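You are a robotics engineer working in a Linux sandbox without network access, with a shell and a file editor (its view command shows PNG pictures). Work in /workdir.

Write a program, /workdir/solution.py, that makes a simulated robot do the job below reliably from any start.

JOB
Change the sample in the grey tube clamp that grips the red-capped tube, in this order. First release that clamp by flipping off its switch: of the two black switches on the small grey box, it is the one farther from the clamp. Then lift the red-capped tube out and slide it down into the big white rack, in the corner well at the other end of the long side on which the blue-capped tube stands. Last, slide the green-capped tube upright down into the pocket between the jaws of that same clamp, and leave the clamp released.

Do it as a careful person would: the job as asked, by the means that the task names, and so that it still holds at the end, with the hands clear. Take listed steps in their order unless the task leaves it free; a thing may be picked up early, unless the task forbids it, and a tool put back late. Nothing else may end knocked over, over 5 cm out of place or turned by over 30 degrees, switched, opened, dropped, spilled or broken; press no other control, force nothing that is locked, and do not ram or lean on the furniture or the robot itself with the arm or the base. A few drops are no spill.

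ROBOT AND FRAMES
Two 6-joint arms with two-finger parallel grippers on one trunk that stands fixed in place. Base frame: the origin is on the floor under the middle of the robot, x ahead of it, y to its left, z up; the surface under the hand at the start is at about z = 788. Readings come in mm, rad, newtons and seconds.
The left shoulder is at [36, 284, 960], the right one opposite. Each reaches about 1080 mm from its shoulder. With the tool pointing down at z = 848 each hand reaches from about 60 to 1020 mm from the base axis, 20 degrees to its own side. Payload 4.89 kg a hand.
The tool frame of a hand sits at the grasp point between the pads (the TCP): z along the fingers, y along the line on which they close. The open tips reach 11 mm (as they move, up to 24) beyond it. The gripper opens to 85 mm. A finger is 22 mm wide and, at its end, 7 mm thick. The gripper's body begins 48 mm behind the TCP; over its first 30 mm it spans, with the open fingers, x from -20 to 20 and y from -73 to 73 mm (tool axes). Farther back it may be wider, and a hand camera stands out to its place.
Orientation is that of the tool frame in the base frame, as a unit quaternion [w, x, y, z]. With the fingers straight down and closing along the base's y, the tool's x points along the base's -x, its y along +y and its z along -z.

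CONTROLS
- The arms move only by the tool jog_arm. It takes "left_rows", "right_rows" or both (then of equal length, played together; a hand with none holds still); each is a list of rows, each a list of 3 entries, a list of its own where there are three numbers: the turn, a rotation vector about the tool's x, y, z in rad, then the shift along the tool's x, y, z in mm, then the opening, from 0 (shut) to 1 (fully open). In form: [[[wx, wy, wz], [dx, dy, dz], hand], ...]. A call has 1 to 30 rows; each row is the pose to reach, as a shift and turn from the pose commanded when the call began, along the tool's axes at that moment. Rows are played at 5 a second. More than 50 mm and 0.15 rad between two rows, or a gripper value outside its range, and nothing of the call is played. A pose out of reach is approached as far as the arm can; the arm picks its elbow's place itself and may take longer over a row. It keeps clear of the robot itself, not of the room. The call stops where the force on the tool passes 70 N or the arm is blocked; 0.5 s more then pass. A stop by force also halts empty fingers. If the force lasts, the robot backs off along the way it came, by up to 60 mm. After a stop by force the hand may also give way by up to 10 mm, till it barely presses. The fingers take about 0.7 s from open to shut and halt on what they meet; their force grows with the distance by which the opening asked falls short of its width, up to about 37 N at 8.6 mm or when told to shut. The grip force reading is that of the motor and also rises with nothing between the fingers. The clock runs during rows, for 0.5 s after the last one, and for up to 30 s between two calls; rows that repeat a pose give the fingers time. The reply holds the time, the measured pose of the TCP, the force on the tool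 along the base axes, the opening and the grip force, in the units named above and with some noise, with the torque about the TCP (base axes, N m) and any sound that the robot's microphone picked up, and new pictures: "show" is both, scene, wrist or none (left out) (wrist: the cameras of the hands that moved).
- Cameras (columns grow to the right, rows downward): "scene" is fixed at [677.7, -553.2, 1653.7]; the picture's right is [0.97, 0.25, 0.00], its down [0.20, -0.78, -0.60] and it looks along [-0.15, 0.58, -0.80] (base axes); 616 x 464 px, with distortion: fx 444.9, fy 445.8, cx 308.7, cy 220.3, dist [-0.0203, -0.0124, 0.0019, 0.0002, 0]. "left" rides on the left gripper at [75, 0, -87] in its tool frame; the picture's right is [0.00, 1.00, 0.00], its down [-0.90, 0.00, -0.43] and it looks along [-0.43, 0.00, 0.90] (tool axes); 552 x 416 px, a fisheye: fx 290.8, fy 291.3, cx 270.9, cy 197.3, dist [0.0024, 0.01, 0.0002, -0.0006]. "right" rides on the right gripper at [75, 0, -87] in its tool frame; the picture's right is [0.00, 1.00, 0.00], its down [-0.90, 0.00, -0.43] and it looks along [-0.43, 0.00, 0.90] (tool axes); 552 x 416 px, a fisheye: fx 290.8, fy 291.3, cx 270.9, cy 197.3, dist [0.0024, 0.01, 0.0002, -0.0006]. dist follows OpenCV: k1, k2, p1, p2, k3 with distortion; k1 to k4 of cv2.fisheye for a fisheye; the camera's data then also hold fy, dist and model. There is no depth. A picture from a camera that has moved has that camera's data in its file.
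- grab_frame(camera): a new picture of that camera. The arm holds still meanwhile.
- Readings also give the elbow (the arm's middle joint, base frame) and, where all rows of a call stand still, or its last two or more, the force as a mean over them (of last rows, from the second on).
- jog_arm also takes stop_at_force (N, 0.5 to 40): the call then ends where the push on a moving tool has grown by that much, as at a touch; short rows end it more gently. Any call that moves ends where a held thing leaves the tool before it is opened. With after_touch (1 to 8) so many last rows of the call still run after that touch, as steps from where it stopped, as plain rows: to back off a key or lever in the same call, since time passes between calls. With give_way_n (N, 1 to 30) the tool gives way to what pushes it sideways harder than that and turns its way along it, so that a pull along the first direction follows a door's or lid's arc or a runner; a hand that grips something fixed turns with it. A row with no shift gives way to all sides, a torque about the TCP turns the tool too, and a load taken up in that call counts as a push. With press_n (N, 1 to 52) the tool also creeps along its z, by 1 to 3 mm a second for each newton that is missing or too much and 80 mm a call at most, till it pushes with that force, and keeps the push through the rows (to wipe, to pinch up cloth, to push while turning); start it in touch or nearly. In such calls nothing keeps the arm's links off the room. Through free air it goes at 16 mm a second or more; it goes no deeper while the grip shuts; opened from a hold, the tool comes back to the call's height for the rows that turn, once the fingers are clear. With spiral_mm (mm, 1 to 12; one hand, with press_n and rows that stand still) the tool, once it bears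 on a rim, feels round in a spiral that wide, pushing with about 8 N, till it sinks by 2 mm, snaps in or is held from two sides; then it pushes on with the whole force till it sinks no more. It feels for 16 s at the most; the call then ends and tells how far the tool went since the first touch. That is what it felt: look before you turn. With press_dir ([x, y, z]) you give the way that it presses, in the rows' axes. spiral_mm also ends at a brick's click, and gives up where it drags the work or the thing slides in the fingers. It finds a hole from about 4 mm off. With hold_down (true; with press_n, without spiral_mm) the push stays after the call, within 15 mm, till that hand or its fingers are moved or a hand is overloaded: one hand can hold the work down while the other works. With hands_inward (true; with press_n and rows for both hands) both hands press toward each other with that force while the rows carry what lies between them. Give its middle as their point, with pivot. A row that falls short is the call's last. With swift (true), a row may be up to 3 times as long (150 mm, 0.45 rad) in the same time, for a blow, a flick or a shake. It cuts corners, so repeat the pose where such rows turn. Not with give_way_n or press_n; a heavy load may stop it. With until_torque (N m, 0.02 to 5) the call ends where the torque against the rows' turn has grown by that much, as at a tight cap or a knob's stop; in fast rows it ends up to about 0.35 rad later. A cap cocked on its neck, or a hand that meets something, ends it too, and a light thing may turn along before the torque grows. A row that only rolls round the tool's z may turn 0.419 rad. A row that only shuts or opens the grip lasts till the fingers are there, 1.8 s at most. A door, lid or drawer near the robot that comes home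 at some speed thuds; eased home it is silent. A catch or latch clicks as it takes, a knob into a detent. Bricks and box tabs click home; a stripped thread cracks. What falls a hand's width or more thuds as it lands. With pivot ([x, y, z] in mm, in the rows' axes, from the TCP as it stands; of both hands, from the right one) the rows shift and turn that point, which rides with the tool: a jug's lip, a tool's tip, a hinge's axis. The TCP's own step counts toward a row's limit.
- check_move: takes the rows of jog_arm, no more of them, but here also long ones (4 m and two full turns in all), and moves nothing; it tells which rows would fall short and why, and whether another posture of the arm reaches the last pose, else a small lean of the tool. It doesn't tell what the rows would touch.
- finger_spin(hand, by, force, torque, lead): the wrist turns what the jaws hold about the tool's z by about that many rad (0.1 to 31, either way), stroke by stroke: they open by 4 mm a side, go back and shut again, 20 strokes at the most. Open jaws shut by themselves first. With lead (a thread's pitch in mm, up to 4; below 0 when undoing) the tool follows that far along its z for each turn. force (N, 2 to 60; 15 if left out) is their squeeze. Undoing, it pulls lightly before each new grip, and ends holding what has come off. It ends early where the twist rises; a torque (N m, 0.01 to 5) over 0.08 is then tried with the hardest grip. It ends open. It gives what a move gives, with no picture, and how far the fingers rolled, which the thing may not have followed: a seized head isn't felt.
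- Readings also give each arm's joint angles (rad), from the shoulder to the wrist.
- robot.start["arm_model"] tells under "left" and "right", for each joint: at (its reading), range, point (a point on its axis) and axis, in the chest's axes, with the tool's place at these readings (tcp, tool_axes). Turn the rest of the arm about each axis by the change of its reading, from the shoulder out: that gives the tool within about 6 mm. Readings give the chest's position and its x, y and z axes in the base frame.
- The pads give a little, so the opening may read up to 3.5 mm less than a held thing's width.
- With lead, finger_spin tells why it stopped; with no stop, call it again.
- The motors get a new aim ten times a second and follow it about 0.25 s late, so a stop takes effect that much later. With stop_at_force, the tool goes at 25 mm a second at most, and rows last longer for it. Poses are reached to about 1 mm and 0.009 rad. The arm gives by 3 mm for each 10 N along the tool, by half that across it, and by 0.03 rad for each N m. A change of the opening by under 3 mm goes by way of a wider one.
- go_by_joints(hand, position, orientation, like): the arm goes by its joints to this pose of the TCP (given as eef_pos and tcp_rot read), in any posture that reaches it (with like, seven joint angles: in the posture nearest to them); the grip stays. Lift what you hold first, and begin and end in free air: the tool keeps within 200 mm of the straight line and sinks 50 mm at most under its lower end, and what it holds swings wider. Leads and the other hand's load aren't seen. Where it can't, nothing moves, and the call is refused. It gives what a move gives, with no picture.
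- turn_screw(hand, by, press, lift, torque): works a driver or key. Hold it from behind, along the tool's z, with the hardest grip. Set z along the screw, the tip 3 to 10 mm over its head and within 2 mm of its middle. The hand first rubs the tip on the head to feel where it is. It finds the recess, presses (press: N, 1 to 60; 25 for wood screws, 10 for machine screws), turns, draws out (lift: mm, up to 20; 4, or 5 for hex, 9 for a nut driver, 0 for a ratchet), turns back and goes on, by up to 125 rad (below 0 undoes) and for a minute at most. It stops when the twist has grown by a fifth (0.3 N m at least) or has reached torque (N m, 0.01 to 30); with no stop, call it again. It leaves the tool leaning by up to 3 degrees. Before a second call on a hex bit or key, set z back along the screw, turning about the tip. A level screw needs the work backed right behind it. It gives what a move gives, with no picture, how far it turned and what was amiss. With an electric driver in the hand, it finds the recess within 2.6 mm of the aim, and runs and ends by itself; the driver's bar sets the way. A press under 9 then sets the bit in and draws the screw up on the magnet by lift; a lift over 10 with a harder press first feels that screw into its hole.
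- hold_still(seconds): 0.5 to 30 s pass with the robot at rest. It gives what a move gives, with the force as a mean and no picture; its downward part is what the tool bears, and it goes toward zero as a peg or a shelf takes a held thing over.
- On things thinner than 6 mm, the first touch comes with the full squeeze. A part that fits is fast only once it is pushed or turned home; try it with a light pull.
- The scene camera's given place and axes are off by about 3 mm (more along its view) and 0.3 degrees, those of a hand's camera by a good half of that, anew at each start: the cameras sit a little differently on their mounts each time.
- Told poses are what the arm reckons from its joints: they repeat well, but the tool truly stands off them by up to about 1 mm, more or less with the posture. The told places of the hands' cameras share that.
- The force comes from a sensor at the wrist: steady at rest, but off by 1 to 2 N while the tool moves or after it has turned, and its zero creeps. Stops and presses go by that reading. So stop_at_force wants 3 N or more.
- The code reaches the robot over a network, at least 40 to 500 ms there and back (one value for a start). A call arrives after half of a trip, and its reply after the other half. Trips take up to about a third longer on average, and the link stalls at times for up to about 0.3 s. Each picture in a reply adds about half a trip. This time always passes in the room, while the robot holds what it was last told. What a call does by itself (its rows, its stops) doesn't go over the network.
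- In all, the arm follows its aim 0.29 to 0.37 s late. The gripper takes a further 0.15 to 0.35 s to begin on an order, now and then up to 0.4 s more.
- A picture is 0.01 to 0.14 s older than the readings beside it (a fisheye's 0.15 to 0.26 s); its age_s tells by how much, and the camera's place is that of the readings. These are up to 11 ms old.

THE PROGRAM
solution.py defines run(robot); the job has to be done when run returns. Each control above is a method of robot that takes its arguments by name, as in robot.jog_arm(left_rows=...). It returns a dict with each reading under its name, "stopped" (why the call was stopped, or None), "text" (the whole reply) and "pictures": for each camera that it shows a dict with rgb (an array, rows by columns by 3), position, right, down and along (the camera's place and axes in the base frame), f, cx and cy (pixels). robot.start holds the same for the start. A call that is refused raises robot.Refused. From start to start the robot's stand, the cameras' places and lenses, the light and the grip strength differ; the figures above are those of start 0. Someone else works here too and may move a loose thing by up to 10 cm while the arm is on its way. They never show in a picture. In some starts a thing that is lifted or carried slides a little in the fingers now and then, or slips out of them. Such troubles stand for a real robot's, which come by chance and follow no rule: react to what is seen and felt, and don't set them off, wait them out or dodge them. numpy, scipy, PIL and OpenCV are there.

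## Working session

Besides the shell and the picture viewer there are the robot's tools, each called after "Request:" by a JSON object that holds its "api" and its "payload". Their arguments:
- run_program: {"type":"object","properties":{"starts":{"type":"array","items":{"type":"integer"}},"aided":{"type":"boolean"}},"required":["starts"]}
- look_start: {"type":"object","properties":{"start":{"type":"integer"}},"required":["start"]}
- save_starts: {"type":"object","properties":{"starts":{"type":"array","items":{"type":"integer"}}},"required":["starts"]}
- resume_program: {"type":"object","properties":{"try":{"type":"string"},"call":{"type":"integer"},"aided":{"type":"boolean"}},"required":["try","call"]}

Start 0 reads:
time: 0.0
left_eef_pos: [523.1, 201.8, 1131.8]
left_tcp_rot: [0.0, 0.0, 1.0, 0.0]
left_ft_force: [0.0, 0.0, 0.0]
left_ft_torque: [0.0, 0.0, 0.0]
left_width: 85.2
left_gripper_force: 0.0
left_joint angles: [0.176, 0.005, 0.0, 1.595, 1.6, 1.571, 0.176]
left_elbow: [61.2, 413.0, 1385.0]
right_eef_pos: [460.5, -318.9, 1182.9]
right_tcp_rot: [0.0, 0.0, 1.0, 0.0]
right_ft_force: [0.0, 0.0, 0.0]
right_ft_torque: [0.0, 0.0, 0.0]
right_width: 85.2
right_gripper_force: 0.1
right_joint angles: [-0.084, -0.232, 0.0, 1.67, 1.44, 1.571, -0.084]
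right_elbow: [-37.2, -405.0, 1374.0]
chest position: [-0.0, 0.1, 959.9]
chest axes: [[1.0, 0.0, 0.0], [0.0, 1.0, 0.0], [0.0, 0.0, 1.0]]
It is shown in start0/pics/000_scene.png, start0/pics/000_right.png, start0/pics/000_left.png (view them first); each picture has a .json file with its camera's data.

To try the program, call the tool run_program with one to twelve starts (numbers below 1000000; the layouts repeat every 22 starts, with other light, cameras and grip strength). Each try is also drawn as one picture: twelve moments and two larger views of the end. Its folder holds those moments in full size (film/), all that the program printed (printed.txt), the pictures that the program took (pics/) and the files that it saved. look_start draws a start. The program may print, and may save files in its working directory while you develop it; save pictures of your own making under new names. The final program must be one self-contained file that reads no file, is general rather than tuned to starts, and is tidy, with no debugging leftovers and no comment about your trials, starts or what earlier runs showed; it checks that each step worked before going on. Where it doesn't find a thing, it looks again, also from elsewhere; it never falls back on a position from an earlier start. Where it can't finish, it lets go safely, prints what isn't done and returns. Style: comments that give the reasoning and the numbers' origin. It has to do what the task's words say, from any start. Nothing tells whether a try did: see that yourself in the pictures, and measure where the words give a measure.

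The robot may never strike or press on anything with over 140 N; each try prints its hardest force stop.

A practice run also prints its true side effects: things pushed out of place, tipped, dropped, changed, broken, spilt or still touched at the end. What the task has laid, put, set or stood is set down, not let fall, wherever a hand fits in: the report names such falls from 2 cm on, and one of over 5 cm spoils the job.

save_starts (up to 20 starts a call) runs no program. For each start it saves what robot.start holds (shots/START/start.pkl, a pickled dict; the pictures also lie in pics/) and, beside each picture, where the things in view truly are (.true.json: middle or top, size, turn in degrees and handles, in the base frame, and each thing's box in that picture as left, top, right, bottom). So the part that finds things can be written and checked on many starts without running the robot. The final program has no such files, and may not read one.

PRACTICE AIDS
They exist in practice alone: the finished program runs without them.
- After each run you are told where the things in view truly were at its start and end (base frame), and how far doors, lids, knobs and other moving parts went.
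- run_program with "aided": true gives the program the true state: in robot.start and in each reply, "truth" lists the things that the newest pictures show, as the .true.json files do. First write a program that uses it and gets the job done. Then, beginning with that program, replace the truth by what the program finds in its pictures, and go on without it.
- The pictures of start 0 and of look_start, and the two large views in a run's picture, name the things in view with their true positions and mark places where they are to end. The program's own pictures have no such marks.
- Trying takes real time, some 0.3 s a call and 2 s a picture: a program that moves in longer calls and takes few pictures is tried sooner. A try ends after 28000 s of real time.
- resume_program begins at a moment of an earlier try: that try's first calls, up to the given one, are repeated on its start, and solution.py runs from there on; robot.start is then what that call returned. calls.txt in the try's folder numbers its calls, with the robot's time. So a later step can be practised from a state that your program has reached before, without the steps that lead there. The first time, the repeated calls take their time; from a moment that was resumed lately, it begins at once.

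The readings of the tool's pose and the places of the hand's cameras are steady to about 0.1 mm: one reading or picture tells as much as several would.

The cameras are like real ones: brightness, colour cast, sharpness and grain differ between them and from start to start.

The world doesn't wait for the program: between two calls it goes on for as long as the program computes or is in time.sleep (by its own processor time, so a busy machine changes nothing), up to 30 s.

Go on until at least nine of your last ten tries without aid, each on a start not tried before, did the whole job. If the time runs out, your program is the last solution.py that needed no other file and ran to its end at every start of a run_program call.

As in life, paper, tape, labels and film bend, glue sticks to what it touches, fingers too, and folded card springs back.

```bash
cd /workdir; ls -laR . | head -50; cat start0/pics/*.json; nproc; free -g; python3 -c "import cv2, scipy, numpy; print(cv2.__version__, scipy.__version__, numpy.__version__)"; pip list 2>/dev/null
```

```text
.:
total 16
drwxr-xr-x  4 agent agent 4096 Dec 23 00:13 .
drwxr-xr-x 22 root  root  4096 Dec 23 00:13 ..
drwxr-xr-x  2 agent agent 4096 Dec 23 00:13 pics
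drwxr-xr-x  3 agent agent 4096 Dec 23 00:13 start0

./pics:
total 8
drwxr-xr-x 2 agent agent 4096 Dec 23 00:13 .
drwxr-xr-x 4 agent agent 4096 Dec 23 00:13 ..

./start0:
total 12
drwxr-xr-x 3 agent agent 4096 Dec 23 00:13 .
drwxr-xr-x 4 agent agent 4096 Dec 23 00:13 ..
drwxr-xr-x 2 agent agent 4096 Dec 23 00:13 pics

./start0/pics:
total 1104
drwxr-xr-x 2 agent agent   4096 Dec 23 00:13 .
drwxr-xr-x 3 agent agent   4096 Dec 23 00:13 ..
-rw-r--r-- 1 agent agent    260 Jan  1  1970 000_left.json
-rw-r--r-- 1 agent agent 294784 Jan  1  1970 000_left.png
-rw-r--r-- 1 agent agent    265 Jan  1  1970 000_right.json
-rw-r--r-- 1 agent agent 318228 Jan  1  1970 000_right.png
-rw-r--r-- 1 agent agent    274 Jan  1  1970 000_scene.json
-rw-r--r-- 1 agent agent 492796 Jan  1  1970 000_scene.png
{"position": [448.2, 201.9, 1219.8], "right": [0.0003, 1.0, 0.0], "down": [0.9019, -0.0003, 0.432], "along": [0.432, -0.0, -0.9019], "f": 290.8, "cx": 270.9, "cy": 197.3, "fy": 291.3, "dist": [0.0024, 0.01, 0.0002, -0.0006], "model": "fisheye", "age_s": 0.209}{"position": [385.0, -319.4, 1271.1], "right": [0.0007, 1.0, 0.0003], "down": [0.9021, -0.0006, 0.4315], "along": [0.4315, -0.0, -0.9021], "f": 290.8, "cx": 270.9, "cy": 197.3, "fy": 291.3, "dist": [0.0024, 0.01, 0.0002, -0.0006], "model": "fisheye", "age_s": 0.22}{"position": [677.7, -553.2, 1653.7], "right": [0.9685, 0.2488, 0.0], "down": [0.1999, -0.7779, -0.5957], "along": [-0.1482, 0.577, -0.8032], "f": 444.9, "cx": 308.7, "cy": 220.3, "fy": 445.8, "dist": [-0.0203, -0.0124, 0.0019, 0.0002, 0], "model": "radial", "age_s": 0.097}2
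               total        used        free      shared  buff/cache   available
Mem:               3           0           3           0           0           3
Swap:              0           0           0
4.12.0 1.16.1 2.3.5
```

View /workdir/start0/pics/000_scene.png

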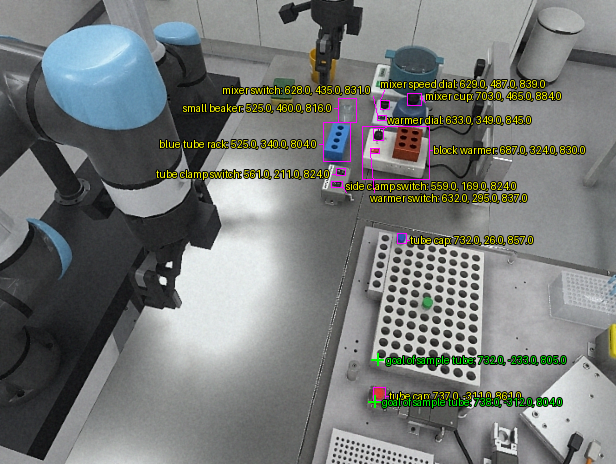

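View /workdir/start0/pics/000_right.png

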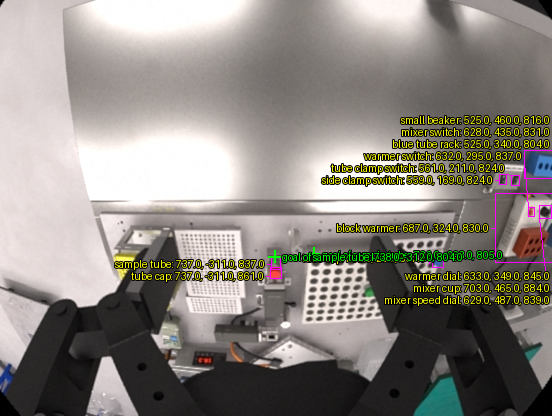

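View /workdir/start0/pics/000_left.png

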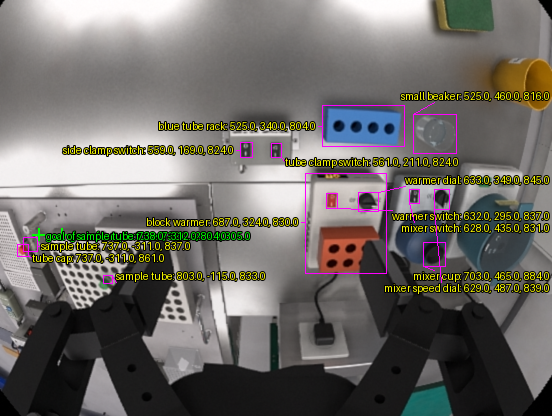

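Request:
{"api": "save_starts", "payload": {"starts": [0,1,2,3,4,5,6,7,8,9,10,11,12,13,14,15,16,17,18,19]}}

```text
shots/0: start.pkl, pics/000_scene.true.json, pics/000_right.true.json, pics/000_left.true.json
shots/1: start.pkl, pics/000_scene.true.json, pics/000_right.true.json, pics/000_left.true.json
shots/2: start.pkl, pics/000_scene.true.json, pics/000_right.true.json, pics/000_left.true.json
shots/3: start.pkl, pics/000_scene.true.json, pics/000_right.true.json, pics/000_left.true.json
shots/4: start.pkl, pics/000_scene.true.json, pics/000_right.true.json, pics/000_left.true.json
shots/5: start.pkl, pics/000_scene.true.json, pics/000_right.true.json, pics/000_left.true.json
shots/6: start.pkl, pics/000_scene.true.json, pics/000_right.true.json, pics/000_left.true.json
shots/7: start.pkl, pics/000_scene.true.json, pics/000_right.true.json, pics/000_left.true.json
shots/8: start.pkl, pics/000_scene.true.json, pics/000_right.true.json, pics/000_left.true.json
shots/9: start.pkl, pics/000_scene.true.json, pics/000_right.true.json, pics/000_left.true.json
shots/10: start.pkl, pics/000_scene.true.json, pics/000_right.true.json, pics/000_left.true.json
shots/11: start.pkl, pics/000_scene.true.json, pics/000_right.true.json, pics/000_left.true.json
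shots/12: start.pkl, pics/000_scene.true.json, pics/000_right.true.json, pics/000_left.true.json
shots/13: start.pkl, pics/000_scene.true.json, pics/000_right.true.json, pics/000_left.true.json
shots/14: start.pkl, pics/000_scene.true.json, pics/000_right.true.json, pics/000_left.true.json
shots/15: start.pkl, pics/000_scene.true.json, pics/000_right.true.json, pics/000_left.true.json
shots/16: start.pkl, pics/000_scene.true.json, pics/000_right.true.json, pics/000_left.true.json
shots/17: start.pkl, pics/000_scene.true.json, pics/000_right.true.json, pics/000_left.true.json
shots/18: start.pkl, pics/000_scene.true.json, pics/000_right.true.json, pics/000_left.true.json
shots/19: start.pkl, pics/000_scene.true.json, pics/000_right.true.json, pics/000_left.true.json
```

Request:
{"api": "look_start", "payload": {"start": 1}}

```text
time: 0.0
left_eef_pos: [541.1, 248.4, 1145.5]
left_tcp_rot: [0.0, 0.0, 1.0, 0.0]
left_ft_force: [0.0, 0.0, 0.0]
left_ft_torque: [0.0, 0.0, 0.0]
left_width: 85.1
left_gripper_force: 0.2
left_joint angles: [0.077, 0.002, 0.0, 1.564, 1.566, 1.571, 0.077]
left_elbow: [60.1, 413.2, 1385.1]
right_eef_pos: [516.4, -218.3, 1144.1]
right_tcp_rot: [0.0, 0.0, 1.0, 0.0]
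right_ft_force: [0.0, 0.0, 0.0]
right_ft_torque: [0.0, 0.0, 0.0]
right_width: 85.1
right_gripper_force: 0.0
right_joint angles: [0.145, -0.026, 0.0, 1.595, 1.567, 1.571, 0.145]
right_elbow: [47.9, -415.1, 1384.9]
chest position: [0.1, -0.1, 959.9]
chest axes: [[1.0, -0.0002, 0.0], [0.0002, 1.0, 0.0], [0.0, 0.0, 1.0]]
pictures: runs/002_start1/pics/000_scene.png, runs/002_start1/pics/000_right.png, runs/002_start1/pics/000_left.png
```

Request:
{"api": "save_starts", "payload": {"starts": [20,21,22,23,24,25,26,27,28,29,30,31,32,33,34,35,36,37,38,39]}}

```text
shots/20: start.pkl, pics/000_scene.true.json, pics/000_right.true.json, pics/000_left.true.json
shots/21: start.pkl, pics/000_scene.true.json, pics/000_right.true.json, pics/000_left.true.json
shots/22: start.pkl, pics/000_scene.true.json, pics/000_right.true.json, pics/000_left.true.json
shots/23: start.pkl, pics/000_scene.true.json, pics/000_right.true.json, pics/000_left.true.json
shots/24: start.pkl, pics/000_scene.true.json, pics/000_right.true.json, pics/000_left.true.json
shots/25: start.pkl, pics/000_scene.true.json, pics/000_right.true.json, pics/000_left.true.json
shots/26: start.pkl, pics/000_scene.true.json, pics/000_right.true.json, pics/000_left.true.json
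shots/27: start.pkl, pics/000_scene.true.json, pics/000_right.true.json, pics/000_left.true.json
shots/28: start.pkl, pics/000_scene.true.json, pics/000_right.true.json, pics/000_left.true.json
shots/29: start.pkl, pics/000_scene.true.json, pics/000_right.true.json, pics/000_left.true.json
shots/30: start.pkl, pics/000_scene.true.json, pics/000_right.true.json, pics/000_left.true.json
shots/31: start.pkl, pics/000_scene.true.json, pics/000_right.true.json, pics/000_left.true.json
shots/32: start.pkl, pics/000_scene.true.json, pics/000_right.true.json, pics/000_left.true.json
shots/33: start.pkl, pics/000_scene.true.json, pics/000_right.true.json, pics/000_left.true.json
shots/34: start.pkl, pics/000_scene.true.json, pics/000_right.true.json, pics/000_left.true.json
shots/35: start.pkl, pics/000_scene.true.json, pics/000_right.true.json, pics/000_left.true.json
shots/36: start.pkl, pics/000_scene.true.json, pics/000_right.true.json, pics/000_left.true.json
shots/37: start.pkl, pics/000_scene.true.json, pics/000_right.true.json, pics/000_left.true.json
shots/38: start.pkl, pics/000_scene.true.json, pics/000_right.true.json, pics/000_left.true.json
shots/39: start.pkl, pics/000_scene.true.json, pics/000_right.true.json, pics/000_left.true.json
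```

```bash
cd /workdir; ls shots/0 shots/0/pics; cat shots/0/pics/000_scene.true.json; echo; cat shots/0/pics/000_left.true.json; echo; python3 -c "
import pickle
d=pickle.load(open('shots/0/start.pkl','rb'))
for k,v in d.items():
    if k!='pictures': print(k,':',v)
print({k:(v if k!='rgb' else v.shape) for k,v in d['pictures']['scene'].items()})
"
```

```text
shots/0:
pics
start.pkl

shots/0/pics:
000_left.json
000_left.png
000_left.true.json
000_right.json
000_right.png
000_right.true.json
000_scene.json
000_scene.png
000_scene.true.json
{"time_s": 0.0, "things": [{"name": "tube clamp switch", "centre": [561.0, 211.0, 824.0], "handles": [[568.0, 211.0, 826.0]], "moves": "turns", "axis": [0.0, 1.0, 0.0], "pivot": [560.0, 211.0, 822.0], "now": 24.0, "shut_open": [0.0, 24.0], "box": [336, 168, 345, 175]}, {"name": "sample tube", "centre": [737.0, -311.0, 837.0], "size": [16.0, 16.0, 56.0], "yaw": -108.0, "tilt": 0, "foot_top_z": [809.0, 865.0]}, {"name": "rack well A12", "top": [732.0, -233.0, 805.0], "size": [17.0, 17.0], "yaw": -90.0}, {"name": "sample tube", "centre": [803.0, -115.0, 833.0], "size": [16.0, 16.0, 56.0], "yaw": -90.0, "tilt": 0, "foot_top_z": [805.0, 861.0]}, {"name": "tube clamp pocket", "top": [738.0, -312.0, 804.0], "size": [18.0, 18.0], "yaw": -90.0}, {"name": "side clamp switch", "centre": [559.0, 169.0, 824.0], "handles": [[566.0, 169.0, 829.0]], "moves": "turns", "axis": [0.0, 1.0, 0.0], "pivot": [560.0, 169.0, 822.0], "now": -0.0, "shut_open": [0.0, 24.0], "box": [331, 181, 342, 187]}, {"name": "warmer switch", "centre": [632.0, 295.0, 837.0], "handles": [[639.0, 295.0, 842.0]], "moves": "turns", "axis": [0.0, 1.0, 0.0], "pivot": [633.0, 295.0, 834.0], "now": -0.0, "shut_open": [0.0, 24.0], "box": [370, 148, 379, 153]}, {"name": "warmer dial",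 "centre": [633.0, 349.0, 845.0], "handles": [[633.0, 349.0, 850.0]], "moves": "turns", "axis": [0.0, 0.0, -1.0], "pivot": [633.0, 349.0, 836.0], "now": -0.0, "shut_open": [0.0, 180.0], "box": [373, 128, 383, 140]}, {"name": "blue tube rack", "centre": [525.0, 340.0, 804.0], "size": [110.0, 48.0, 32.0], "yaw": -90.0, "tilt": 0, "foot_top_z": [788.0, 820.0], "box": [323, 122, 350, 161]}, {"name": "block warmer", "centre": [687.0, 324.0, 830.0], "size": [119.0, 163.0, 84.0], "yaw": -90.0, "tilt": 0, "foot_top_z": [788.0, 872.0], "box": [362, 126, 429, 179]}, {"name": "tube cap", "centre": [732.0, 26.0, 857.0], "size": [19.0, 19.0, 12.0], "yaw": -90.0, "tilt": 0, "foot_top_z": [850.0, 863.0], "box": [397, 233, 406, 243]}, {"name": "mixer switch", "centre": [628.0, 435.0, 831.0], "handles": [[635.0, 435.0, 836.0]], "moves": "turns", "axis": [0.0, 1.0, 0.0], "pivot": [629.0, 435.0, 828.0], "now": -0.0, "shut_open": [0.0, 24.0], "box": [377, 115, 386, 120]}, {"name": "mixer cup", "centre": [703.0, 465.0, 884.0], "handles": [[703.0, 465.0, 886.0]], "moves": "slides", "axis": [0.0, 0.0, -1.0], "now": -0.0, "shut_open": [0.0, 4.0], "box": [407, 93, 421, 105]}, {"name": "small beaker", "centre": [525.0, 460.0, 816.0], "size": [47.0, 46.0, 55.0], "yaw": -90.0, "tilt": 0, "foot_top_z": [788.0, 843.0], "box": [338, 98, 356, 122]}, {"name": "mixer speed dial", "centre": [629.0, 487.0, 839.0], "handles": [[629.0, 487.0, 844.0]], "moves": "turns", "axis": [0.0, 0.0, -1.0], "pivot": [629.0, 487.0, 830.0], "now": 90.0, "shut_open": [0.0, 180.0], "box": [380, 100, 389, 109]}, {"name": "tube cap", "centre": [737.0, -311.0, 861.0], "size": [19.0, 19.0, 12.0], "yaw": -108.0, "tilt": 0, "foot_top_z": [855.0, 867.0], "box": [373, 387, 385, 400]}]}
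{"time_s": 0.0, "things": [{"name": "tube clamp switch", "centre": [561.0, 211.0, 824.0], "handles": [[568.0, 211.0, 826.0]], "moves": "turns", "axis": [0.0, 1.0, 0.0], "pivot": [560.0, 211.0, 822.0], "now": 24.0, "shut_open": [0.0, 24.0], "box": [271, 143, 281, 157]}, {"name": "sample tube", "centre": [737.0, -311.0, 837.0], "size": [16.0, 16.0, 56.0], "yaw": -108.0, "tilt": 0, "foot_top_z": [809.0, 865.0], "box": [23, 237, 37, 251]}, {"name": "rack well A12", "top": [732.0, -233.0, 805.0], "size": [17.0, 17.0], "yaw": -90.0}, {"name": "sample tube", "centre": [803.0, -115.0, 833.0], "size": [16.0, 16.0, 56.0], "yaw": -90.0, "tilt": 0, "foot_top_z": [805.0, 861.0], "box": [103, 275, 112, 283]}, {"name": "tube clamp pocket", "top": [738.0, -312.0, 804.0], "size": [18.0, 18.0], "yaw": -90.0}, {"name": "side clamp switch", "centre": [559.0, 169.0, 824.0], "handles": [[566.0, 169.0, 829.0]], "moves": "turns", "axis": [0.0, 1.0, 0.0], "pivot": [560.0, 169.0, 822.0], "now": -0.0, "shut_open": [0.0, 24.0], "box": [240, 142, 252, 157]}, {"name": "warmer switch", "centre": [632.0, 295.0, 837.0], "handles": [[639.0, 295.0, 842.0]], "moves": "turns", "axis": [0.0, 1.0, 0.0], "pivot": [633.0, 295.0, 834.0], "now": -0.0, "shut_open": [0.0, 24.0], "box": [326, 193, 337, 208]}, {"name": "warmer dial", "centre": [633.0, 349.0, 845.0], "handles": [[633.0, 349.0, 850.0]], "moves": "turns", "axis": [0.0, 0.0, -1.0], "pivot": [633.0, 349.0, 836.0], "now": -0.0, "shut_open": [0.0, 180.0], "box": [358, 192, 378, 211]}, {"name": "blue tube rack", "centre": [525.0, 340.0, 804.0], "size": [110.0, 48.0, 32.0], "yaw": -90.0, "tilt": 0, "foot_top_z": [788.0, 820.0], "box": [322, 105, 404, 146]}, {"name": "block warmer", "centre": [687.0, 324.0, 830.0], "size": [119.0, 163.0, 84.0], "yaw": -90.0, "tilt":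 0, "foot_top_z": [788.0, 872.0], "box": [305, 173, 386, 273]}, {"name": "tube cap", "centre": [732.0, 26.0, 857.0], "size": [19.0, 19.0, 12.0], "yaw": -90.0, "tilt": 0, "foot_top_z": [850.0, 863.0]}, {"name": "mixer switch", "centre": [628.0, 435.0, 831.0], "handles": [[635.0, 435.0, 836.0]], "moves": "turns", "axis": [0.0, 1.0, 0.0], "pivot": [629.0, 435.0, 828.0], "now": -0.0, "shut_open": [0.0, 24.0], "box": [409, 189, 419, 203]}, {"name": "mixer cup", "centre": [703.0, 465.0, 884.0], "handles": [[703.0, 465.0, 886.0]], "moves": "slides", "axis": [0.0, 0.0, -1.0], "now": -0.0, "shut_open": [0.0, 4.0], "box": [423, 242, 445, 266]}, {"name": "small beaker", "centre": [525.0, 460.0, 816.0], "size": [47.0, 46.0, 55.0], "yaw": -90.0, "tilt": 0, "foot_top_z": [788.0, 843.0], "box": [413, 114, 456, 153]}, {"name": "mixer speed dial", "centre": [629.0, 487.0, 839.0], "handles": [[629.0, 487.0, 844.0]], "moves": "turns", "axis": [0.0, 0.0, -1.0], "pivot": [629.0, 487.0, 830.0], "now": 90.0, "shut_open": [0.0, 180.0], "box": [434, 189, 449, 209]}, {"name": "tube cap", "centre": [737.0, -311.0, 861.0], "size": [19.0, 19.0, 12.0], "yaw": -108.0, "tilt": 0, "foot_top_z": [855.0, 867.0], "box": [17, 244, 28, 256]}]}
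stopped : None
text : time: 0.0
left_eef_pos: [523.1, 201.8, 1131.8]
left_tcp_rot: [0.0, 0.0, 1.0, 0.0]
left_ft_force: [0.0, 0.0, 0.0]
left_ft_torque: [0.0, 0.0, 0.0]
left_width: 85.2
left_gripper_force: 0.0
left_joint angles: [0.176, 0.005, 0.0, 1.595, 1.6, 1.571, 0.176]
left_elbow: [61.2, 413.0, 1385.0]
right_eef_pos: [460.5, -318.9, 1182.9]
right_tcp_rot: [0.0, 0.0, 1.0, 0.0]
right_ft_force: [0.0, 0.0, 0.0]
right_ft_torque: [0.0, 0.0, 0.0]
right_width: 85.2
right_gripper_force: 0.1
right_joint angles: [-0.084, -0.232, 0.0, 1.67, 1.44, 1.571, -0.084]
right_elbow: [-37.2, -405.0, 1374.0]
chest position: [-0.0, 0.1, 959.9]
chest axes: [[1.0, 0.0, 0.0], [0.0, 1.0, 0.0], [0.0, 0.0, 1.0]]
time : 0.0
left_eef_pos : [523.1, 201.8, 1131.8]
left_tcp_rot : [0.0, 0.0, 1.0, 0.0]
left_ft_force : [0.0, 0.0, 0.0]
left_ft_torque : [0.0, 0.0, 0.0]
left_width : 85.2
left_gripper_force : 0.0
left_joint angles : [0.176, 0.005, 0.0, 1.595, 1.6, 1.571, 0.176]
left_elbow : [61.2, 413.0, 1385.0]
right_eef_pos : [460.5, -318.9, 1182.9]
right_tcp_rot : [0.0, 0.0, 1.0, 0.0]
right_ft_force : [0.0, 0.0, 0.0]
right_ft_torque : [0.0, 0.0, 0.0]
right_width : 85.2
right_gripper_force : 0.1
right_joint angles : [-0.084, -0.232, 0.0, 1.67, 1.44, 1.571, -0.084]
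right_elbow : [-37.2, -405.0, 1374.0]
chest position : [-0.0, 0.1, 959.9]
chest axes : [[1.0, 0.0, 0.0], [0.0, 1.0, 0.0], [0.0, 0.0, 1.0]]
arm_model : {'left': {'at': [0.17558, 0.00506, 0.0, 1.59471, 1.60047, 1.57115, 0.17575], 'range': [[-2.96706, 2.96706], [-1.65806, 1.95477], [0.0, 0.0], [0.03491, 2.86234], [-1.15192, 4.76475], [-2.96706, 2.96706], [-3.05433, 3.05433]], 'point': [[60.0, 420.0, 0.0], [35.9, 284.1, 0.0], [35.9, 284.1, 0.0], [60.9, 412.7, 425.0], [446.7, 344.3, 413.6], [424.5, 219.2, 413.6], [523.0, 201.8, 313.7]], 'axis': [[0.0, 0.0, -1.0], [0.1748, 0.9846, 0.0], [0.0, 0.0, 0.0], [0.1748, 0.9846, 0.0], [-0.1748, -0.9846, 0.0], [0.9846, -0.1748, 0.0006], [-0.0007, -0.0002, 1.0]], 'slides': [False, False, False, False, False, False, False], 'tcp': [523.1, 201.8, 171.7], 'tool_axes': [[-1.0, -0.0001, -0.0007], [-0.0001, 1.0, 0.0002], [0.0007, 0.0002, -1.0]]}, 'right': {'at': [-0.08395, -0.23213, 0.0, 1.67098, 1.43902, 1.57027, -0.08378], 'range': [[-2.96706, 2.96706], [-1.65806, 1.95477], [0.0, 0.0], [0.03491, 2.86234], [-1.15192, 4.76475], [-2.96706, 2.96706], [-3.05433, 3.05433]], 'point': [[60.0, -420.0, 0.0], [71.6, -282.5, 0.0], [71.6, -282.5, 0.0], [-36.8, -404.8, 413.6], [350.4, -437.4, 465.2], [361.0, -310.8, 465.2], [460.7, -319.2, 365.2]], 'axis': [[0.0, 0.0, 1.0], [0.0838, 0.9965, 0.0], [0.0, 0.0, 0.0], [0.0838, 0.9965, 0.0], [-0.0838, -0.9965, 0.0], [-0.9965, 0.0838, -0.0002], [0.0002, 0.0005, -1.0]], 'slides': [False, False, False, False, False, False, False], 'tcp': [460.7, -319.1, 223.1], 'tool_axes': [[-1.0, 0.0001, -0.0002], [0.0001, 1.0, 0.0005], [0.0002, 0.0005, -1.0]]}}
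{'position': array([ 677.7, -553.2, 1653.7]), 'right': array([0.9685, 0.2488, 0.    ]), 'down': array([ 0.1999, -0.7779, -0.5957]), 'along': array([-0.1482,  0.577 , -0.8032]), 'f': 444.9, 'cx': 308.7, 'cy': 220.3, 'fy': 445.8, 'dist': array([-0.0203, -0.0124,  0.0019,  0.0002,  0.    ]), 'model': 'radial', 'age_s': 0.097, 'rgb': (464, 616, 3)}
```

```bash
cd /workdir; mkdir -p dev; cat > dev/summ.py <<'E'
import json,glob,pickle,sys
for s in range(40):
    seen={}
    for c in ['scene','left','right']:
        for t in json.load(open(f'shots/{s}/pics/000_{c}.true.json'))['things']:
            seen[(t['name'],tuple(t.get('centre',t.get('top'))))]=t
    d=pickle.load(open(f'shots/{s}/start.pkl','rb'))
    print('==',s,'cam',d['pictures']['scene']['position'],d['pictures']['scene']['f'],d['pictures']['left']['f'],d['pictures']['scene']['rgb'].shape,d['pictures']['left']['rgb'].shape,d['left_eef_pos'],d['right_eef_pos'])
    if s<24:
      for (n,c),t in sorted(seen.items()):
        if any(k in n for k in ['clamp','well','tube cap']):
            print('   ',n,c,t.get('yaw',''),t.get('axis',''),t.get('now',''),t.get('tilt',''))
E
python3 dev/summ.py
python3 -c "
from PIL import Image
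for k in range(4):
    im=Image.new('RGB',(616*3,464*2))
    for i in range(6):
        s=k*6+i
        im.paste(Image.open(f'shots/{s}/pics/000_scene.png'),(616*(i%3),464*(i//3)))
    im.save(f'dev/m{k}.png')
"
```

```text
== 0 cam [ 677.7 -553.2 1653.7] 444.9 290.8 (464, 616, 3) (416, 552, 3) [523.1, 201.8, 1131.8] [460.5, -318.9, 1182.9]
    rack well A12 (732.0, -233.0, 805.0) -90.0   
    side clamp switch (559.0, 169.0, 824.0)  [0.0, 1.0, 0.0] -0.0 
    tube cap (732.0, 26.0, 857.0) -90.0   0
    tube cap (737.0, -311.0, 861.0) -108.0   0
    tube clamp pocket (738.0, -312.0, 804.0) -90.0   
    tube clamp switch (561.0, 211.0, 824.0)  [0.0, 1.0, 0.0] 24.0 
== 1 cam [ 866.4  374.6 1665.7] 532.5 290.8 (464, 616, 3) (416, 552, 3) [541.1, 248.4, 1145.5] [516.4, -218.3, 1144.1]
    clamp jaw (699.0, -273.0, 837.0)  [0.0, 1.0, 0.0] 4.5 
    clamp jaw (699.0, -250.0, 837.0)  [0.0, -1.0, 0.0] 4.4 
    rack well A12 (682.0, -183.0, 805.0) -90.0   
    side clamp switch (509.0, 219.0, 824.0)  [0.0, 1.0, 0.0] -0.0 
    tube cap (683.0, 76.0, 857.0) -90.0   0
    tube cap (687.0, -262.0, 861.0) -108.0   0
    tube clamp pocket (688.0, -262.0, 804.0) -90.0   
    tube clamp switch (511.0, 261.0, 824.0)  [0.0, 1.0, 0.0] 24.0 
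== 2 cam [1112.6  177.  1576.8] 564.9 290.8 (464, 616, 3) (416, 552, 3) [534.6, 167.6, 1122.0] [516.5, -361.1, 1092.5]
    clamp jaw (699.0, -323.0, 837.0)  [0.0, 1.0, 0.0] 4.5 
    clamp jaw (699.0, -300.0, 837.0)  [0.0, -1.0, 0.0] 4.5 
    rack well A12 (682.0, -233.0, 805.0) -90.0   
    side clamp switch (509.0, 169.0, 824.0)  [0.0, 1.0, 0.0] -0.0 
    tube cap (687.0, -311.0, 861.0) -108.0   0
    tube clamp pocket (688.0, -312.0, 804.0) -90.0   
    tube clamp switch (511.0, 211.0, 824.0)  [0.0, 1.0, 0.0] 24.0 
== 3 cam [1178.7  384.3 1935.4] 630.6 290.8 (464, 616, 3) (416, 552, 3) [537.9, 157.7, 1130.7] [460.1, -320.0, 1171.1]
    rack well A12 (732.0, -233.0, 805.0) -90.0   
    side clamp switch (559.0, 169.0, 824.0)  [0.0, 1.0, 0.0] -0.0 
    tube cap (732.0, 26.0, 857.0) -90.0   0
    tube cap (737.0, -312.0, 861.0) -108.0   0
    tube clamp pocket (738.0, -312.0, 804.0) -90.0   
    tube clamp switch (561.0, 211.0, 824.0)  [0.0, 1.0, 0.0] 24.0 
== 4 cam [ 785.3 -629.9 1484.3] 463.0 290.8 (464, 616, 3) (416, 552, 3) [541.7, 143.3, 1118.2] [484.8, -280.8, 1143.4]
    clamp jaw (699.0, -273.0, 837.0)  [0.0, 1.0, 0.0] 4.5 
    clamp jaw (699.0, -250.0, 837.0)  [0.0, -1.0, 0.0] 4.7 
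    rack well A12 (682.0, -183.0, 805.0) -90.0   
    side clamp switch (509.0, 219.0, 824.0)  [0.0, 1.0, 0.0] -0.0 
    tube cap (682.0, 76.0, 857.0) -90.0   0
    tube cap (687.0, -262.0, 861.0) -108.0   0
    tube clamp pocket (688.0, -261.0, 804.0) -90.0   
    tube clamp switch (511.0, 261.0, 824.0)  [0.0, 1.0, 0.0] 24.0 
== 5 cam [1072.9  161.3 1620. ] 559.0 290.8 (464, 616, 3) (416, 552, 3) [547.9, 117.5, 1094.0] [483.8, -360.5, 1084.6]
    clamp jaw (699.0, -323.0, 837.0)  [0.0, 1.0, 0.0] 4.4 
    clamp jaw (699.0, -300.0, 837.0)  [0.0, -1.0, 0.0] 4.5 
    rack well A12 (682.0, -233.0, 805.0) -90.0   
    side clamp switch (509.0, 169.0, 824.0)  [0.0, 1.0, 0.0] -0.0 
    tube cap (682.0, 26.0, 857.0) -90.0   0
    tube cap (687.0, -312.0, 861.0) -108.0   0
    tube clamp pocket (688.0, -312.0, 804.0) -90.0   
    tube clamp switch (511.0, 211.0, 824.0)  [0.0, 1.0, 0.0] 24.0 
== 6 cam [ 922.5  297.7 1688.4] 541.8 290.8 (464, 616, 3) (416, 552, 3) [537.3, 157.7, 1080.4] [573.8, -278.9, 1087.7]
    clamp jaw (749.0, -323.0, 837.0)  [0.0, 1.0, 0.0] 4.5 
    clamp jaw (749.0, -300.0, 837.0)  [0.0, -1.0, 0.0] 4.4 
    rack well A12 (732.0, -233.0, 805.0) -90.0   
    side clamp switch (559.0, 169.0, 824.0)  [0.0, 1.0, 0.0] -0.0 
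    tube cap (733.0, 26.0, 857.0) -90.0   0
    tube cap (737.0, -312.0, 861.0) -108.0   0
    tube clamp pocket (738.0, -312.0, 804.0) -90.0   
    tube clamp switch (561.0, 211.0, 824.0)  [0.0, 1.0, 0.0] 24.0 
== 7 cam [ 743.9  448.5 1675.9] 557.5 290.8 (464, 616, 3) (416, 552, 3) [544.9, 132.0, 1155.0] [569.1, -282.6, 1079.3]
    clamp jaw (699.0, -273.0, 837.0)  [0.0, 1.0, 0.0] 4.5 
    clamp jaw (699.0, -250.0, 837.0)  [0.0, -1.0, 0.0] 4.4 
    rack well A12 (682.0, -183.0, 805.0) -90.0   
    tube cap (687.0, -262.0, 861.0) -108.0   0
    tube clamp pocket (688.0, -262.0, 804.0) -90.0   
    tube clamp switch (511.0, 261.0, 824.0)  [0.0, 1.0, 0.0] 24.0 
== 8 cam [ 903.4 -941.8 1698.8] 630.6 290.8 (464, 616, 3) (416, 552, 3) [551.3, 96.6, 1112.3] [610.8, -342.8, 1089.0]
    clamp jaw (699.0, -323.0, 837.0)  [0.0, 1.0, 0.0] 4.4 
    clamp jaw (699.0, -300.0, 837.0)  [0.0, -1.0, 0.0] 4.4 
    rack well A12 (682.0, -233.0, 805.0) -90.0   
    tube cap (687.0, -312.0, 861.0) -108.0   0
    tube clamp pocket (688.0, -312.0, 804.0) -90.0   
    tube clamp switch (511.0, 211.0, 824.0)  [0.0, 1.0, 0.0] 24.0 
== 9 cam [ 648.9 -757.8 1423.1] 483.7 290.8 (464, 616, 3) (416, 552, 3) [532.1, 178.9, 1182.1] [540.4, -254.6, 1096.5]
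    clamp jaw (749.0, -323.0, 837.0)  [0.0, 1.0, 0.0] 4.5 
    clamp jaw (749.0, -300.0, 837.0)  [0.0, -1.0, 0.0] 4.6 
    rack well A12 (732.0, -233.0, 805.0) -90.0   
    side clamp switch (559.0, 169.0, 824.0)  [0.0, 1.0, 0.0] -0.0 
    tube cap (737.0, -312.0, 861.0) -108.0   0
    tube cap (803.0, -115.0, 857.0) -90.0   0
    tube clamp pocket (738.0, -312.0, 804.0) -90.0   
    tube clamp switch (561.0, 211.0, 824.0)  [0.0, 1.0, 0.0] 24.0 
== 10 cam [ 770.1  555.3 1580.7] 578.3 290.8 (464, 616, 3) (416, 552, 3) [539.2, 152.7, 1164.6] [520.3, -208.0, 1121.9]
    clamp jaw (699.0, -273.0, 837.0)  [0.0, 1.0, 0.0] 4.4 
    clamp jaw (699.0, -250.0, 837.0)  [0.0, -1.0, 0.0] 4.4 
    rack well A12 (682.0, -183.0, 805.0) -90.0   
    side clamp switch (509.0, 219.0, 824.0)  [0.0, 1.0, 0.0] -0.0 
    tube cap (683.0, 76.0, 857.0) -90.0   0
    tube cap (687.0, -262.0, 861.0) -108.0   0
    tube cap (753.0, -65.0, 857.0) -90.0   0
    tube clamp pocket (688.0, -262.0, 804.0) -90.0   
    tube clamp switch (511.0, 261.0, 824.0)  [0.0, 1.0, 0.0] 24.0 
== 11 cam [ 740.7  554.8 1562.2] 597.6 290.8 (464, 616, 3) (416, 552, 3) [542.0, 142.3, 1121.7] [568.5, -307.9, 1113.0]
    clamp jaw (699.0, -323.0, 837.0)  [0.0, 1.0, 0.0] 4.4 
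    clamp jaw (699.0, -300.0, 837.0)  [0.0, -1.0, 0.0] 4.4 
    rack well A12 (682.0, -233.0, 805.0) -90.0   
    side clamp switch (509.0, 169.0, 824.0)  [0.0, 1.0, 0.0] -0.0 
    tube cap (683.0, 26.0, 857.0) -90.0   0
    tube cap (687.0, -312.0, 861.0) -108.0   0
    tube clamp pocket (688.0, -312.0, 804.0) -90.0   
    tube clamp switch (511.0, 211.0, 824.0)  [0.0, 1.0, 0.0] 24.0 
== 12 cam [1045.3  491.  1950.5] 630.6 290.8 (464, 616, 3) (416, 552, 3) [455.3, 132.8, 1182.2] [547.5, -405.2, 1170.1]
    clamp jaw (699.0, -323.0, 837.0)  [0.0, 1.0, 0.0] 4.5 
    clamp jaw (699.0, -300.0, 837.0)  [0.0, -1.0, 0.0] 4.4 
    rack well A12 (682.0, -233.0, 805.0) -90.0   
    side clamp switch (509.0, 169.0, 824.0)  [0.0, 1.0, 0.0] -0.0 
    tube cap (687.0, -312.0, 861.0) -108.0   0
    tube clamp pocket (688.0, -312.0, 804.0) -90.0   
    tube clamp switch (511.0, 211.0, 824.0)  [0.0, 1.0, 0.0] 24.0 
== 13 cam [1189.8  259.9 1977.7] 630.6 290.8 (464, 616, 3) (416, 552, 3) [538.7, 154.8, 1097.8] [627.3, -431.5, 1139.8]
    rack well A12 (682.0, -233.0, 805.0) -90.0   
    side clamp switch (509.0, 169.0, 824.0)  [0.0, 1.0, 0.0] -0.0 
    tube clamp pocket (688.0, -312.0, 804.0) -90.0   
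    tube clamp switch (511.0, 211.0, 824.0)  [0.0, 1.0, 0.0] 24.0 
== 14 cam [1060.2  334.1 1552.8] 551.0 290.8 (464, 616, 3) (416, 552, 3) [527.9, 188.9, 1132.8] [569.1, -401.1, 1130.0]
    rack well A12 (682.0, -233.0, 805.0) -90.0   
    side clamp switch (509.0, 169.0, 824.0)  [0.0, 1.0, 0.0] -0.0 
    tube cap (687.0, -312.0, 861.0) -108.0   0
    tube clamp pocket (688.0, -312.0, 804.0) -90.0   
    tube clamp switch (511.0, 211.0, 824.0)  [0.0, 1.0, 0.0] 24.0 
== 15 cam [1101.3  259.1 1536.9] 550.2 290.8 (464, 616, 3) (416, 552, 3) [546.4, 128.8, 1095.0] [481.2, -287.2, 1095.9]
    clamp jaw (699.0, -323.0, 837.0)  [0.0, 1.0, 0.0] 4.5 
    clamp jaw (699.0, -300.0, 837.0)  [0.0, -1.0, 0.0] 4.5 
    rack well A12 (682.0, -233.0, 805.0) -90.0   
    side clamp switch (509.0, 169.0, 824.0)  [0.0, 1.0, 0.0] -0.0 
    tube cap (683.0, 26.0, 857.0) -90.0   0
    tube cap (687.0, -312.0, 861.0) -108.0   0
    tube clamp pocket (688.0, -312.0, 804.0) -90.0   
    tube clamp switch (511.0, 211.0, 824.0)  [0.0, 1.0, 0.0] 24.0 
== 16 cam [ 963.3  179.6 1687.3] 536.4 290.8 (464, 616, 3) (416, 552, 3) [528.7, 185.5, 1154.2] [453.3, -330.0, 1180.0]
    rack well A12 (682.0, -233.0, 805.0) -90.0   
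    side clamp switch (509.0, 169.0, 824.0)  [0.0, 1.0, 0.0] -0.0 
    tube cap (682.0, 26.0, 857.0) -90.0   0
    tube cap (687.0, -312.0, 861.0) -108.0   0
    tube clamp pocket (688.0, -312.0, 804.0) -90.0   
    tube clamp switch (511.0, 211.0, 824.0)  [0.0, 1.0, 0.0] 24.0 
== 17 cam [1050.7  347.6 1533.8] 547.4 290.8 (464, 616, 3) (416, 552, 3) [536.4, 161.2, 1131.1] [492.9, -266.8, 1164.2]
    clamp jaw (699.0, -323.0, 837.0)  [0.0, 1.0, 0.0] 4.4 
    clamp jaw (699.0, -300.0, 837.0)  [0.0, -1.0, 0.0] 4.4 
    rack well A12 (682.0, -233.0, 805.0) -90.0   
    side clamp switch (509.0, 169.0, 824.0)  [0.0, 1.0, 0.0] -0.0 
    tube cap (682.0, 26.0, 857.0) -90.0   0
    tube cap (687.0, -311.0, 861.0) -108.0   0
    tube clamp pocket (688.0, -312.0, 804.0) -90.0   
    tube clamp switch (511.0, 211.0, 824.0)  [0.0, 1.0, 0.0] 24.0 
== 18 cam [ 600.2  631.2 1512.1] 565.0 290.8 (464, 616, 3) (416, 552, 3) [538.7, 155.5, 1173.4] [596.7, -282.1, 1085.4]
    clamp jaw (699.0, -323.0, 837.0)  [0.0, 1.0, 0.0] 4.5 
    clamp jaw (699.0, -300.0, 837.0)  [0.0, -1.0, 0.0] 4.4 
    large well block (711.0, -440.0, 808.0) -90.0   0
    rack well A12 (682.0, -233.0, 805.0) -90.0   
    tube cap (687.0, -312.0, 861.0) -108.0   0
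    tube cap (753.0, -115.0, 857.0) -90.0   0
    tube clamp pocket (688.0, -312.0, 804.0) -90.0   
    tube clamp switch (511.0, 211.0, 824.0)  [0.0, 1.0, 0.0] 24.0 
== 19 cam [  81.7 -443.9 1658.8] 507.0 290.8 (464, 616, 3) (416, 552, 3) [528.4, 186.8, 1089.6] [612.1, -405.3, 1167.8]
    rack well A12 (682.0, -233.0, 805.0) -90.0   
    side clamp switch (509.0, 169.0, 824.0)  [0.0, 1.0, 0.0] -0.0 
    tube cap (683.0, 26.0, 857.0) -90.0   0
    tube clamp pocket (688.0, -312.0, 804.0) -90.0   
    tube clamp switch (511.0, 211.0, 824.0)  [0.0, 1.0, 0.0] 24.0 
== 20 cam [1171.5 -368.6 1418.4] 533.1 290.8 (464, 616, 3) (416, 552, 3) [462.7, 106.9, 1171.8] [571.0, -301.4, 1134.2]
    clamp jaw (699.0, -323.0, 837.0)  [0.0, 1.0, 0.0] 4.4 
    clamp jaw (699.0, -300.0, 837.0)  [0.0, -1.0, 0.0] 4.4 
    rack well A12 (682.0, -233.0, 805.0) -90.0   
    side clamp switch (509.0, 169.0, 824.0)  [0.0, 1.0, 0.0] -0.0 
    tube cap (687.0, -312.0, 861.0) -108.0   0
    tube clamp pocket (688.0, -312.0, 804.0) -90.0   
    tube clamp switch (511.0, 211.0, 824.0)  [0.0, 1.0, 0.0] 24.0 
== 21 cam [ 857.9  484.4 1578.8] 569.0 290.8 (464, 616, 3) (416, 552, 3) [542.1, 142.7, 1078.0] [642.6, -378.7, 1089.8]
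    clamp jaw (699.0, -323.0, 837.0)  [0.0, 1.0, 0.0] 4.4 
    rack well A12 (682.0, -233.0, 805.0) -90.0   
    side clamp switch (509.0, 169.0, 824.0)  [0.0, 1.0, 0.0] -0.0 
    tube cap (687.0, -312.0, 861.0) -108.0   0
    tube clamp pocket (688.0, -312.0, 804.0) -90.0   
    tube clamp switch (511.0, 211.0, 824.0)  [0.0, 1.0, 0.0] 24.0 
== 22 cam [ 835.2 -704.6 1435.6] 463.9 290.8 (464, 616, 3) (416, 552, 3) [544.5, 132.8, 1115.5] [547.6, -267.4, 1181.6]
    clamp jaw (749.0, -323.0, 837.0)  [0.0, 1.0, 0.0] 4.5 
    clamp jaw (749.0, -300.0, 837.0)  [0.0, -1.0, 0.0] 4.4 
    rack well A12 (732.0, -233.0, 805.0) -90.0   
    side clamp switch (559.0, 169.0, 824.0)  [0.0, 1.0, 0.0] -0.0 
    tube cap (733.0, 26.0, 857.0) -90.0   0
    tube cap (737.0, -312.0, 861.0) -108.0   0
    tube clamp pocket (738.0, -312.0, 804.0) -90.0   
    tube clamp switch (561.0, 211.0, 824.0)  [0.0, 1.0, 0.0] 24.0 
== 23 cam [1105.6  295.6 1523.8] 561.3 290.8 (464, 616, 3) (416, 552, 3) [543.9, 135.6, 1107.1] [511.4, -230.0, 1146.1]
    clamp jaw (699.0, -273.0, 837.0)  [0.0, 1.0, 0.0] 4.5 
    clamp jaw (699.0, -250.0, 837.0)  [0.0, -1.0, 0.0] 4.4 
    rack well A12 (682.0, -183.0, 805.0) -90.0   
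    side clamp switch (509.0, 219.0, 824.0)  [0.0, 1.0, 0.0] -0.0 
    tube cap (683.0, 76.0, 857.0) -90.0   0
    tube cap (687.0, -262.0, 861.0) -108.0   0
    tube cap (753.0, -65.0, 857.0) -90.0   0
    tube clamp pocket (688.0, -262.0, 804.0) -90.0   
    tube clamp switch (511.0, 261.0, 824.0)  [0.0, 1.0, 0.0] 24.0 
== 24 cam [1069.6  325.4 1555.4] 533.0 290.8 (464, 616, 3) (416, 552, 3) [467.8, 77.9, 1140.4] [656.4, -425.2, 1089.9]
== 25 cam [1243.3  446.6 1858. ] 630.6 290.8 (464, 616, 3) (416, 552, 3) [577.1, 169.1, 1124.2] [491.0, -270.3, 1112.6]
== 26 cam [ 993.3  303.7 1646.1] 533.9 290.8 (464, 616, 3) (416, 552, 3) [539.0, 153.8, 1119.1] [651.6, -363.0, 1092.8]
== 27 cam [ 176.  -657.5 1446.2] 585.9 290.8 (464, 616, 3) (416, 552, 3) [534.0, 170.6, 1179.6] [501.9, -248.8, 1144.3]
== 28 cam [ 876.4  484.6 1587.7] 574.2 290.8 (464, 616, 3) (416, 552, 3) [542.2, 142.0, 1074.5] [556.7, -263.4, 1155.2]
== 29 cam [ 883.8  360.1 1665.5] 546.1 290.8 (464, 616, 3) (416, 552, 3) [540.5, 147.9, 1135.5] [520.3, -207.2, 1115.0]
== 30 cam [ 803.3  439.  1638.2] 568.3 290.8 (464, 616, 3) (416, 552, 3) [542.0, 140.5, 1131.7] [492.5, -267.7, 1167.7]
== 31 cam [ 824.4 -712.4 1505.6] 477.5 290.8 (464, 616, 3) (416, 552, 3) [546.6, 124.8, 1088.3] [607.2, -376.1, 1134.2]
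== 32 cam [ 839.4  529.8 1570.3] 562.8 290.8 (464, 616, 3) (416, 552, 3) [543.0, 139.5, 1160.7] [517.2, -216.0, 1162.6]
== 33 cam [1209.7  529.2 1807.4] 630.6 290.8 (464, 616, 3) (416, 552, 3) [528.4, 187.8, 1098.7] [515.8, -382.0, 1108.2]
== 34 cam [ 184.3 -662.  1447.9] 593.8 290.8 (464, 616, 3) (416, 552, 3) [550.9, 101.0, 1132.5] [500.7, -252.7, 1173.7]
== 35 cam [1299.9  345.  1820.5] 630.6 290.8 (464, 616, 3) (416, 552, 3) [543.3, 140.4, 1101.9] [524.4, -310.9, 1116.6]
== 36 cam [ 781.   500.5 1603.6] 570.6 290.8 (464, 616, 3) (416, 552, 3) [467.4, 80.0, 1178.3] [585.4, -393.9, 1172.5]
== 37 cam [1024.9 -474.8 1637.8] 509.2 290.8 (464, 616, 3) (416, 552, 3) [627.4, 198.3, 1089.4] [627.7, -456.9, 1131.1]
== 38 cam [ 860.2  382.6 1659. ] 554.8 290.8 (464, 616, 3) (416, 552, 3) [525.7, 196.1, 1103.7] [554.4, -379.7, 1113.0]
== 39 cam [ 866.   462.6 1600.1] 552.9 290.8 (464, 616, 3) (416, 552, 3) [540.8, 147.8, 1147.2] [594.2, -429.4, 1101.3]
```

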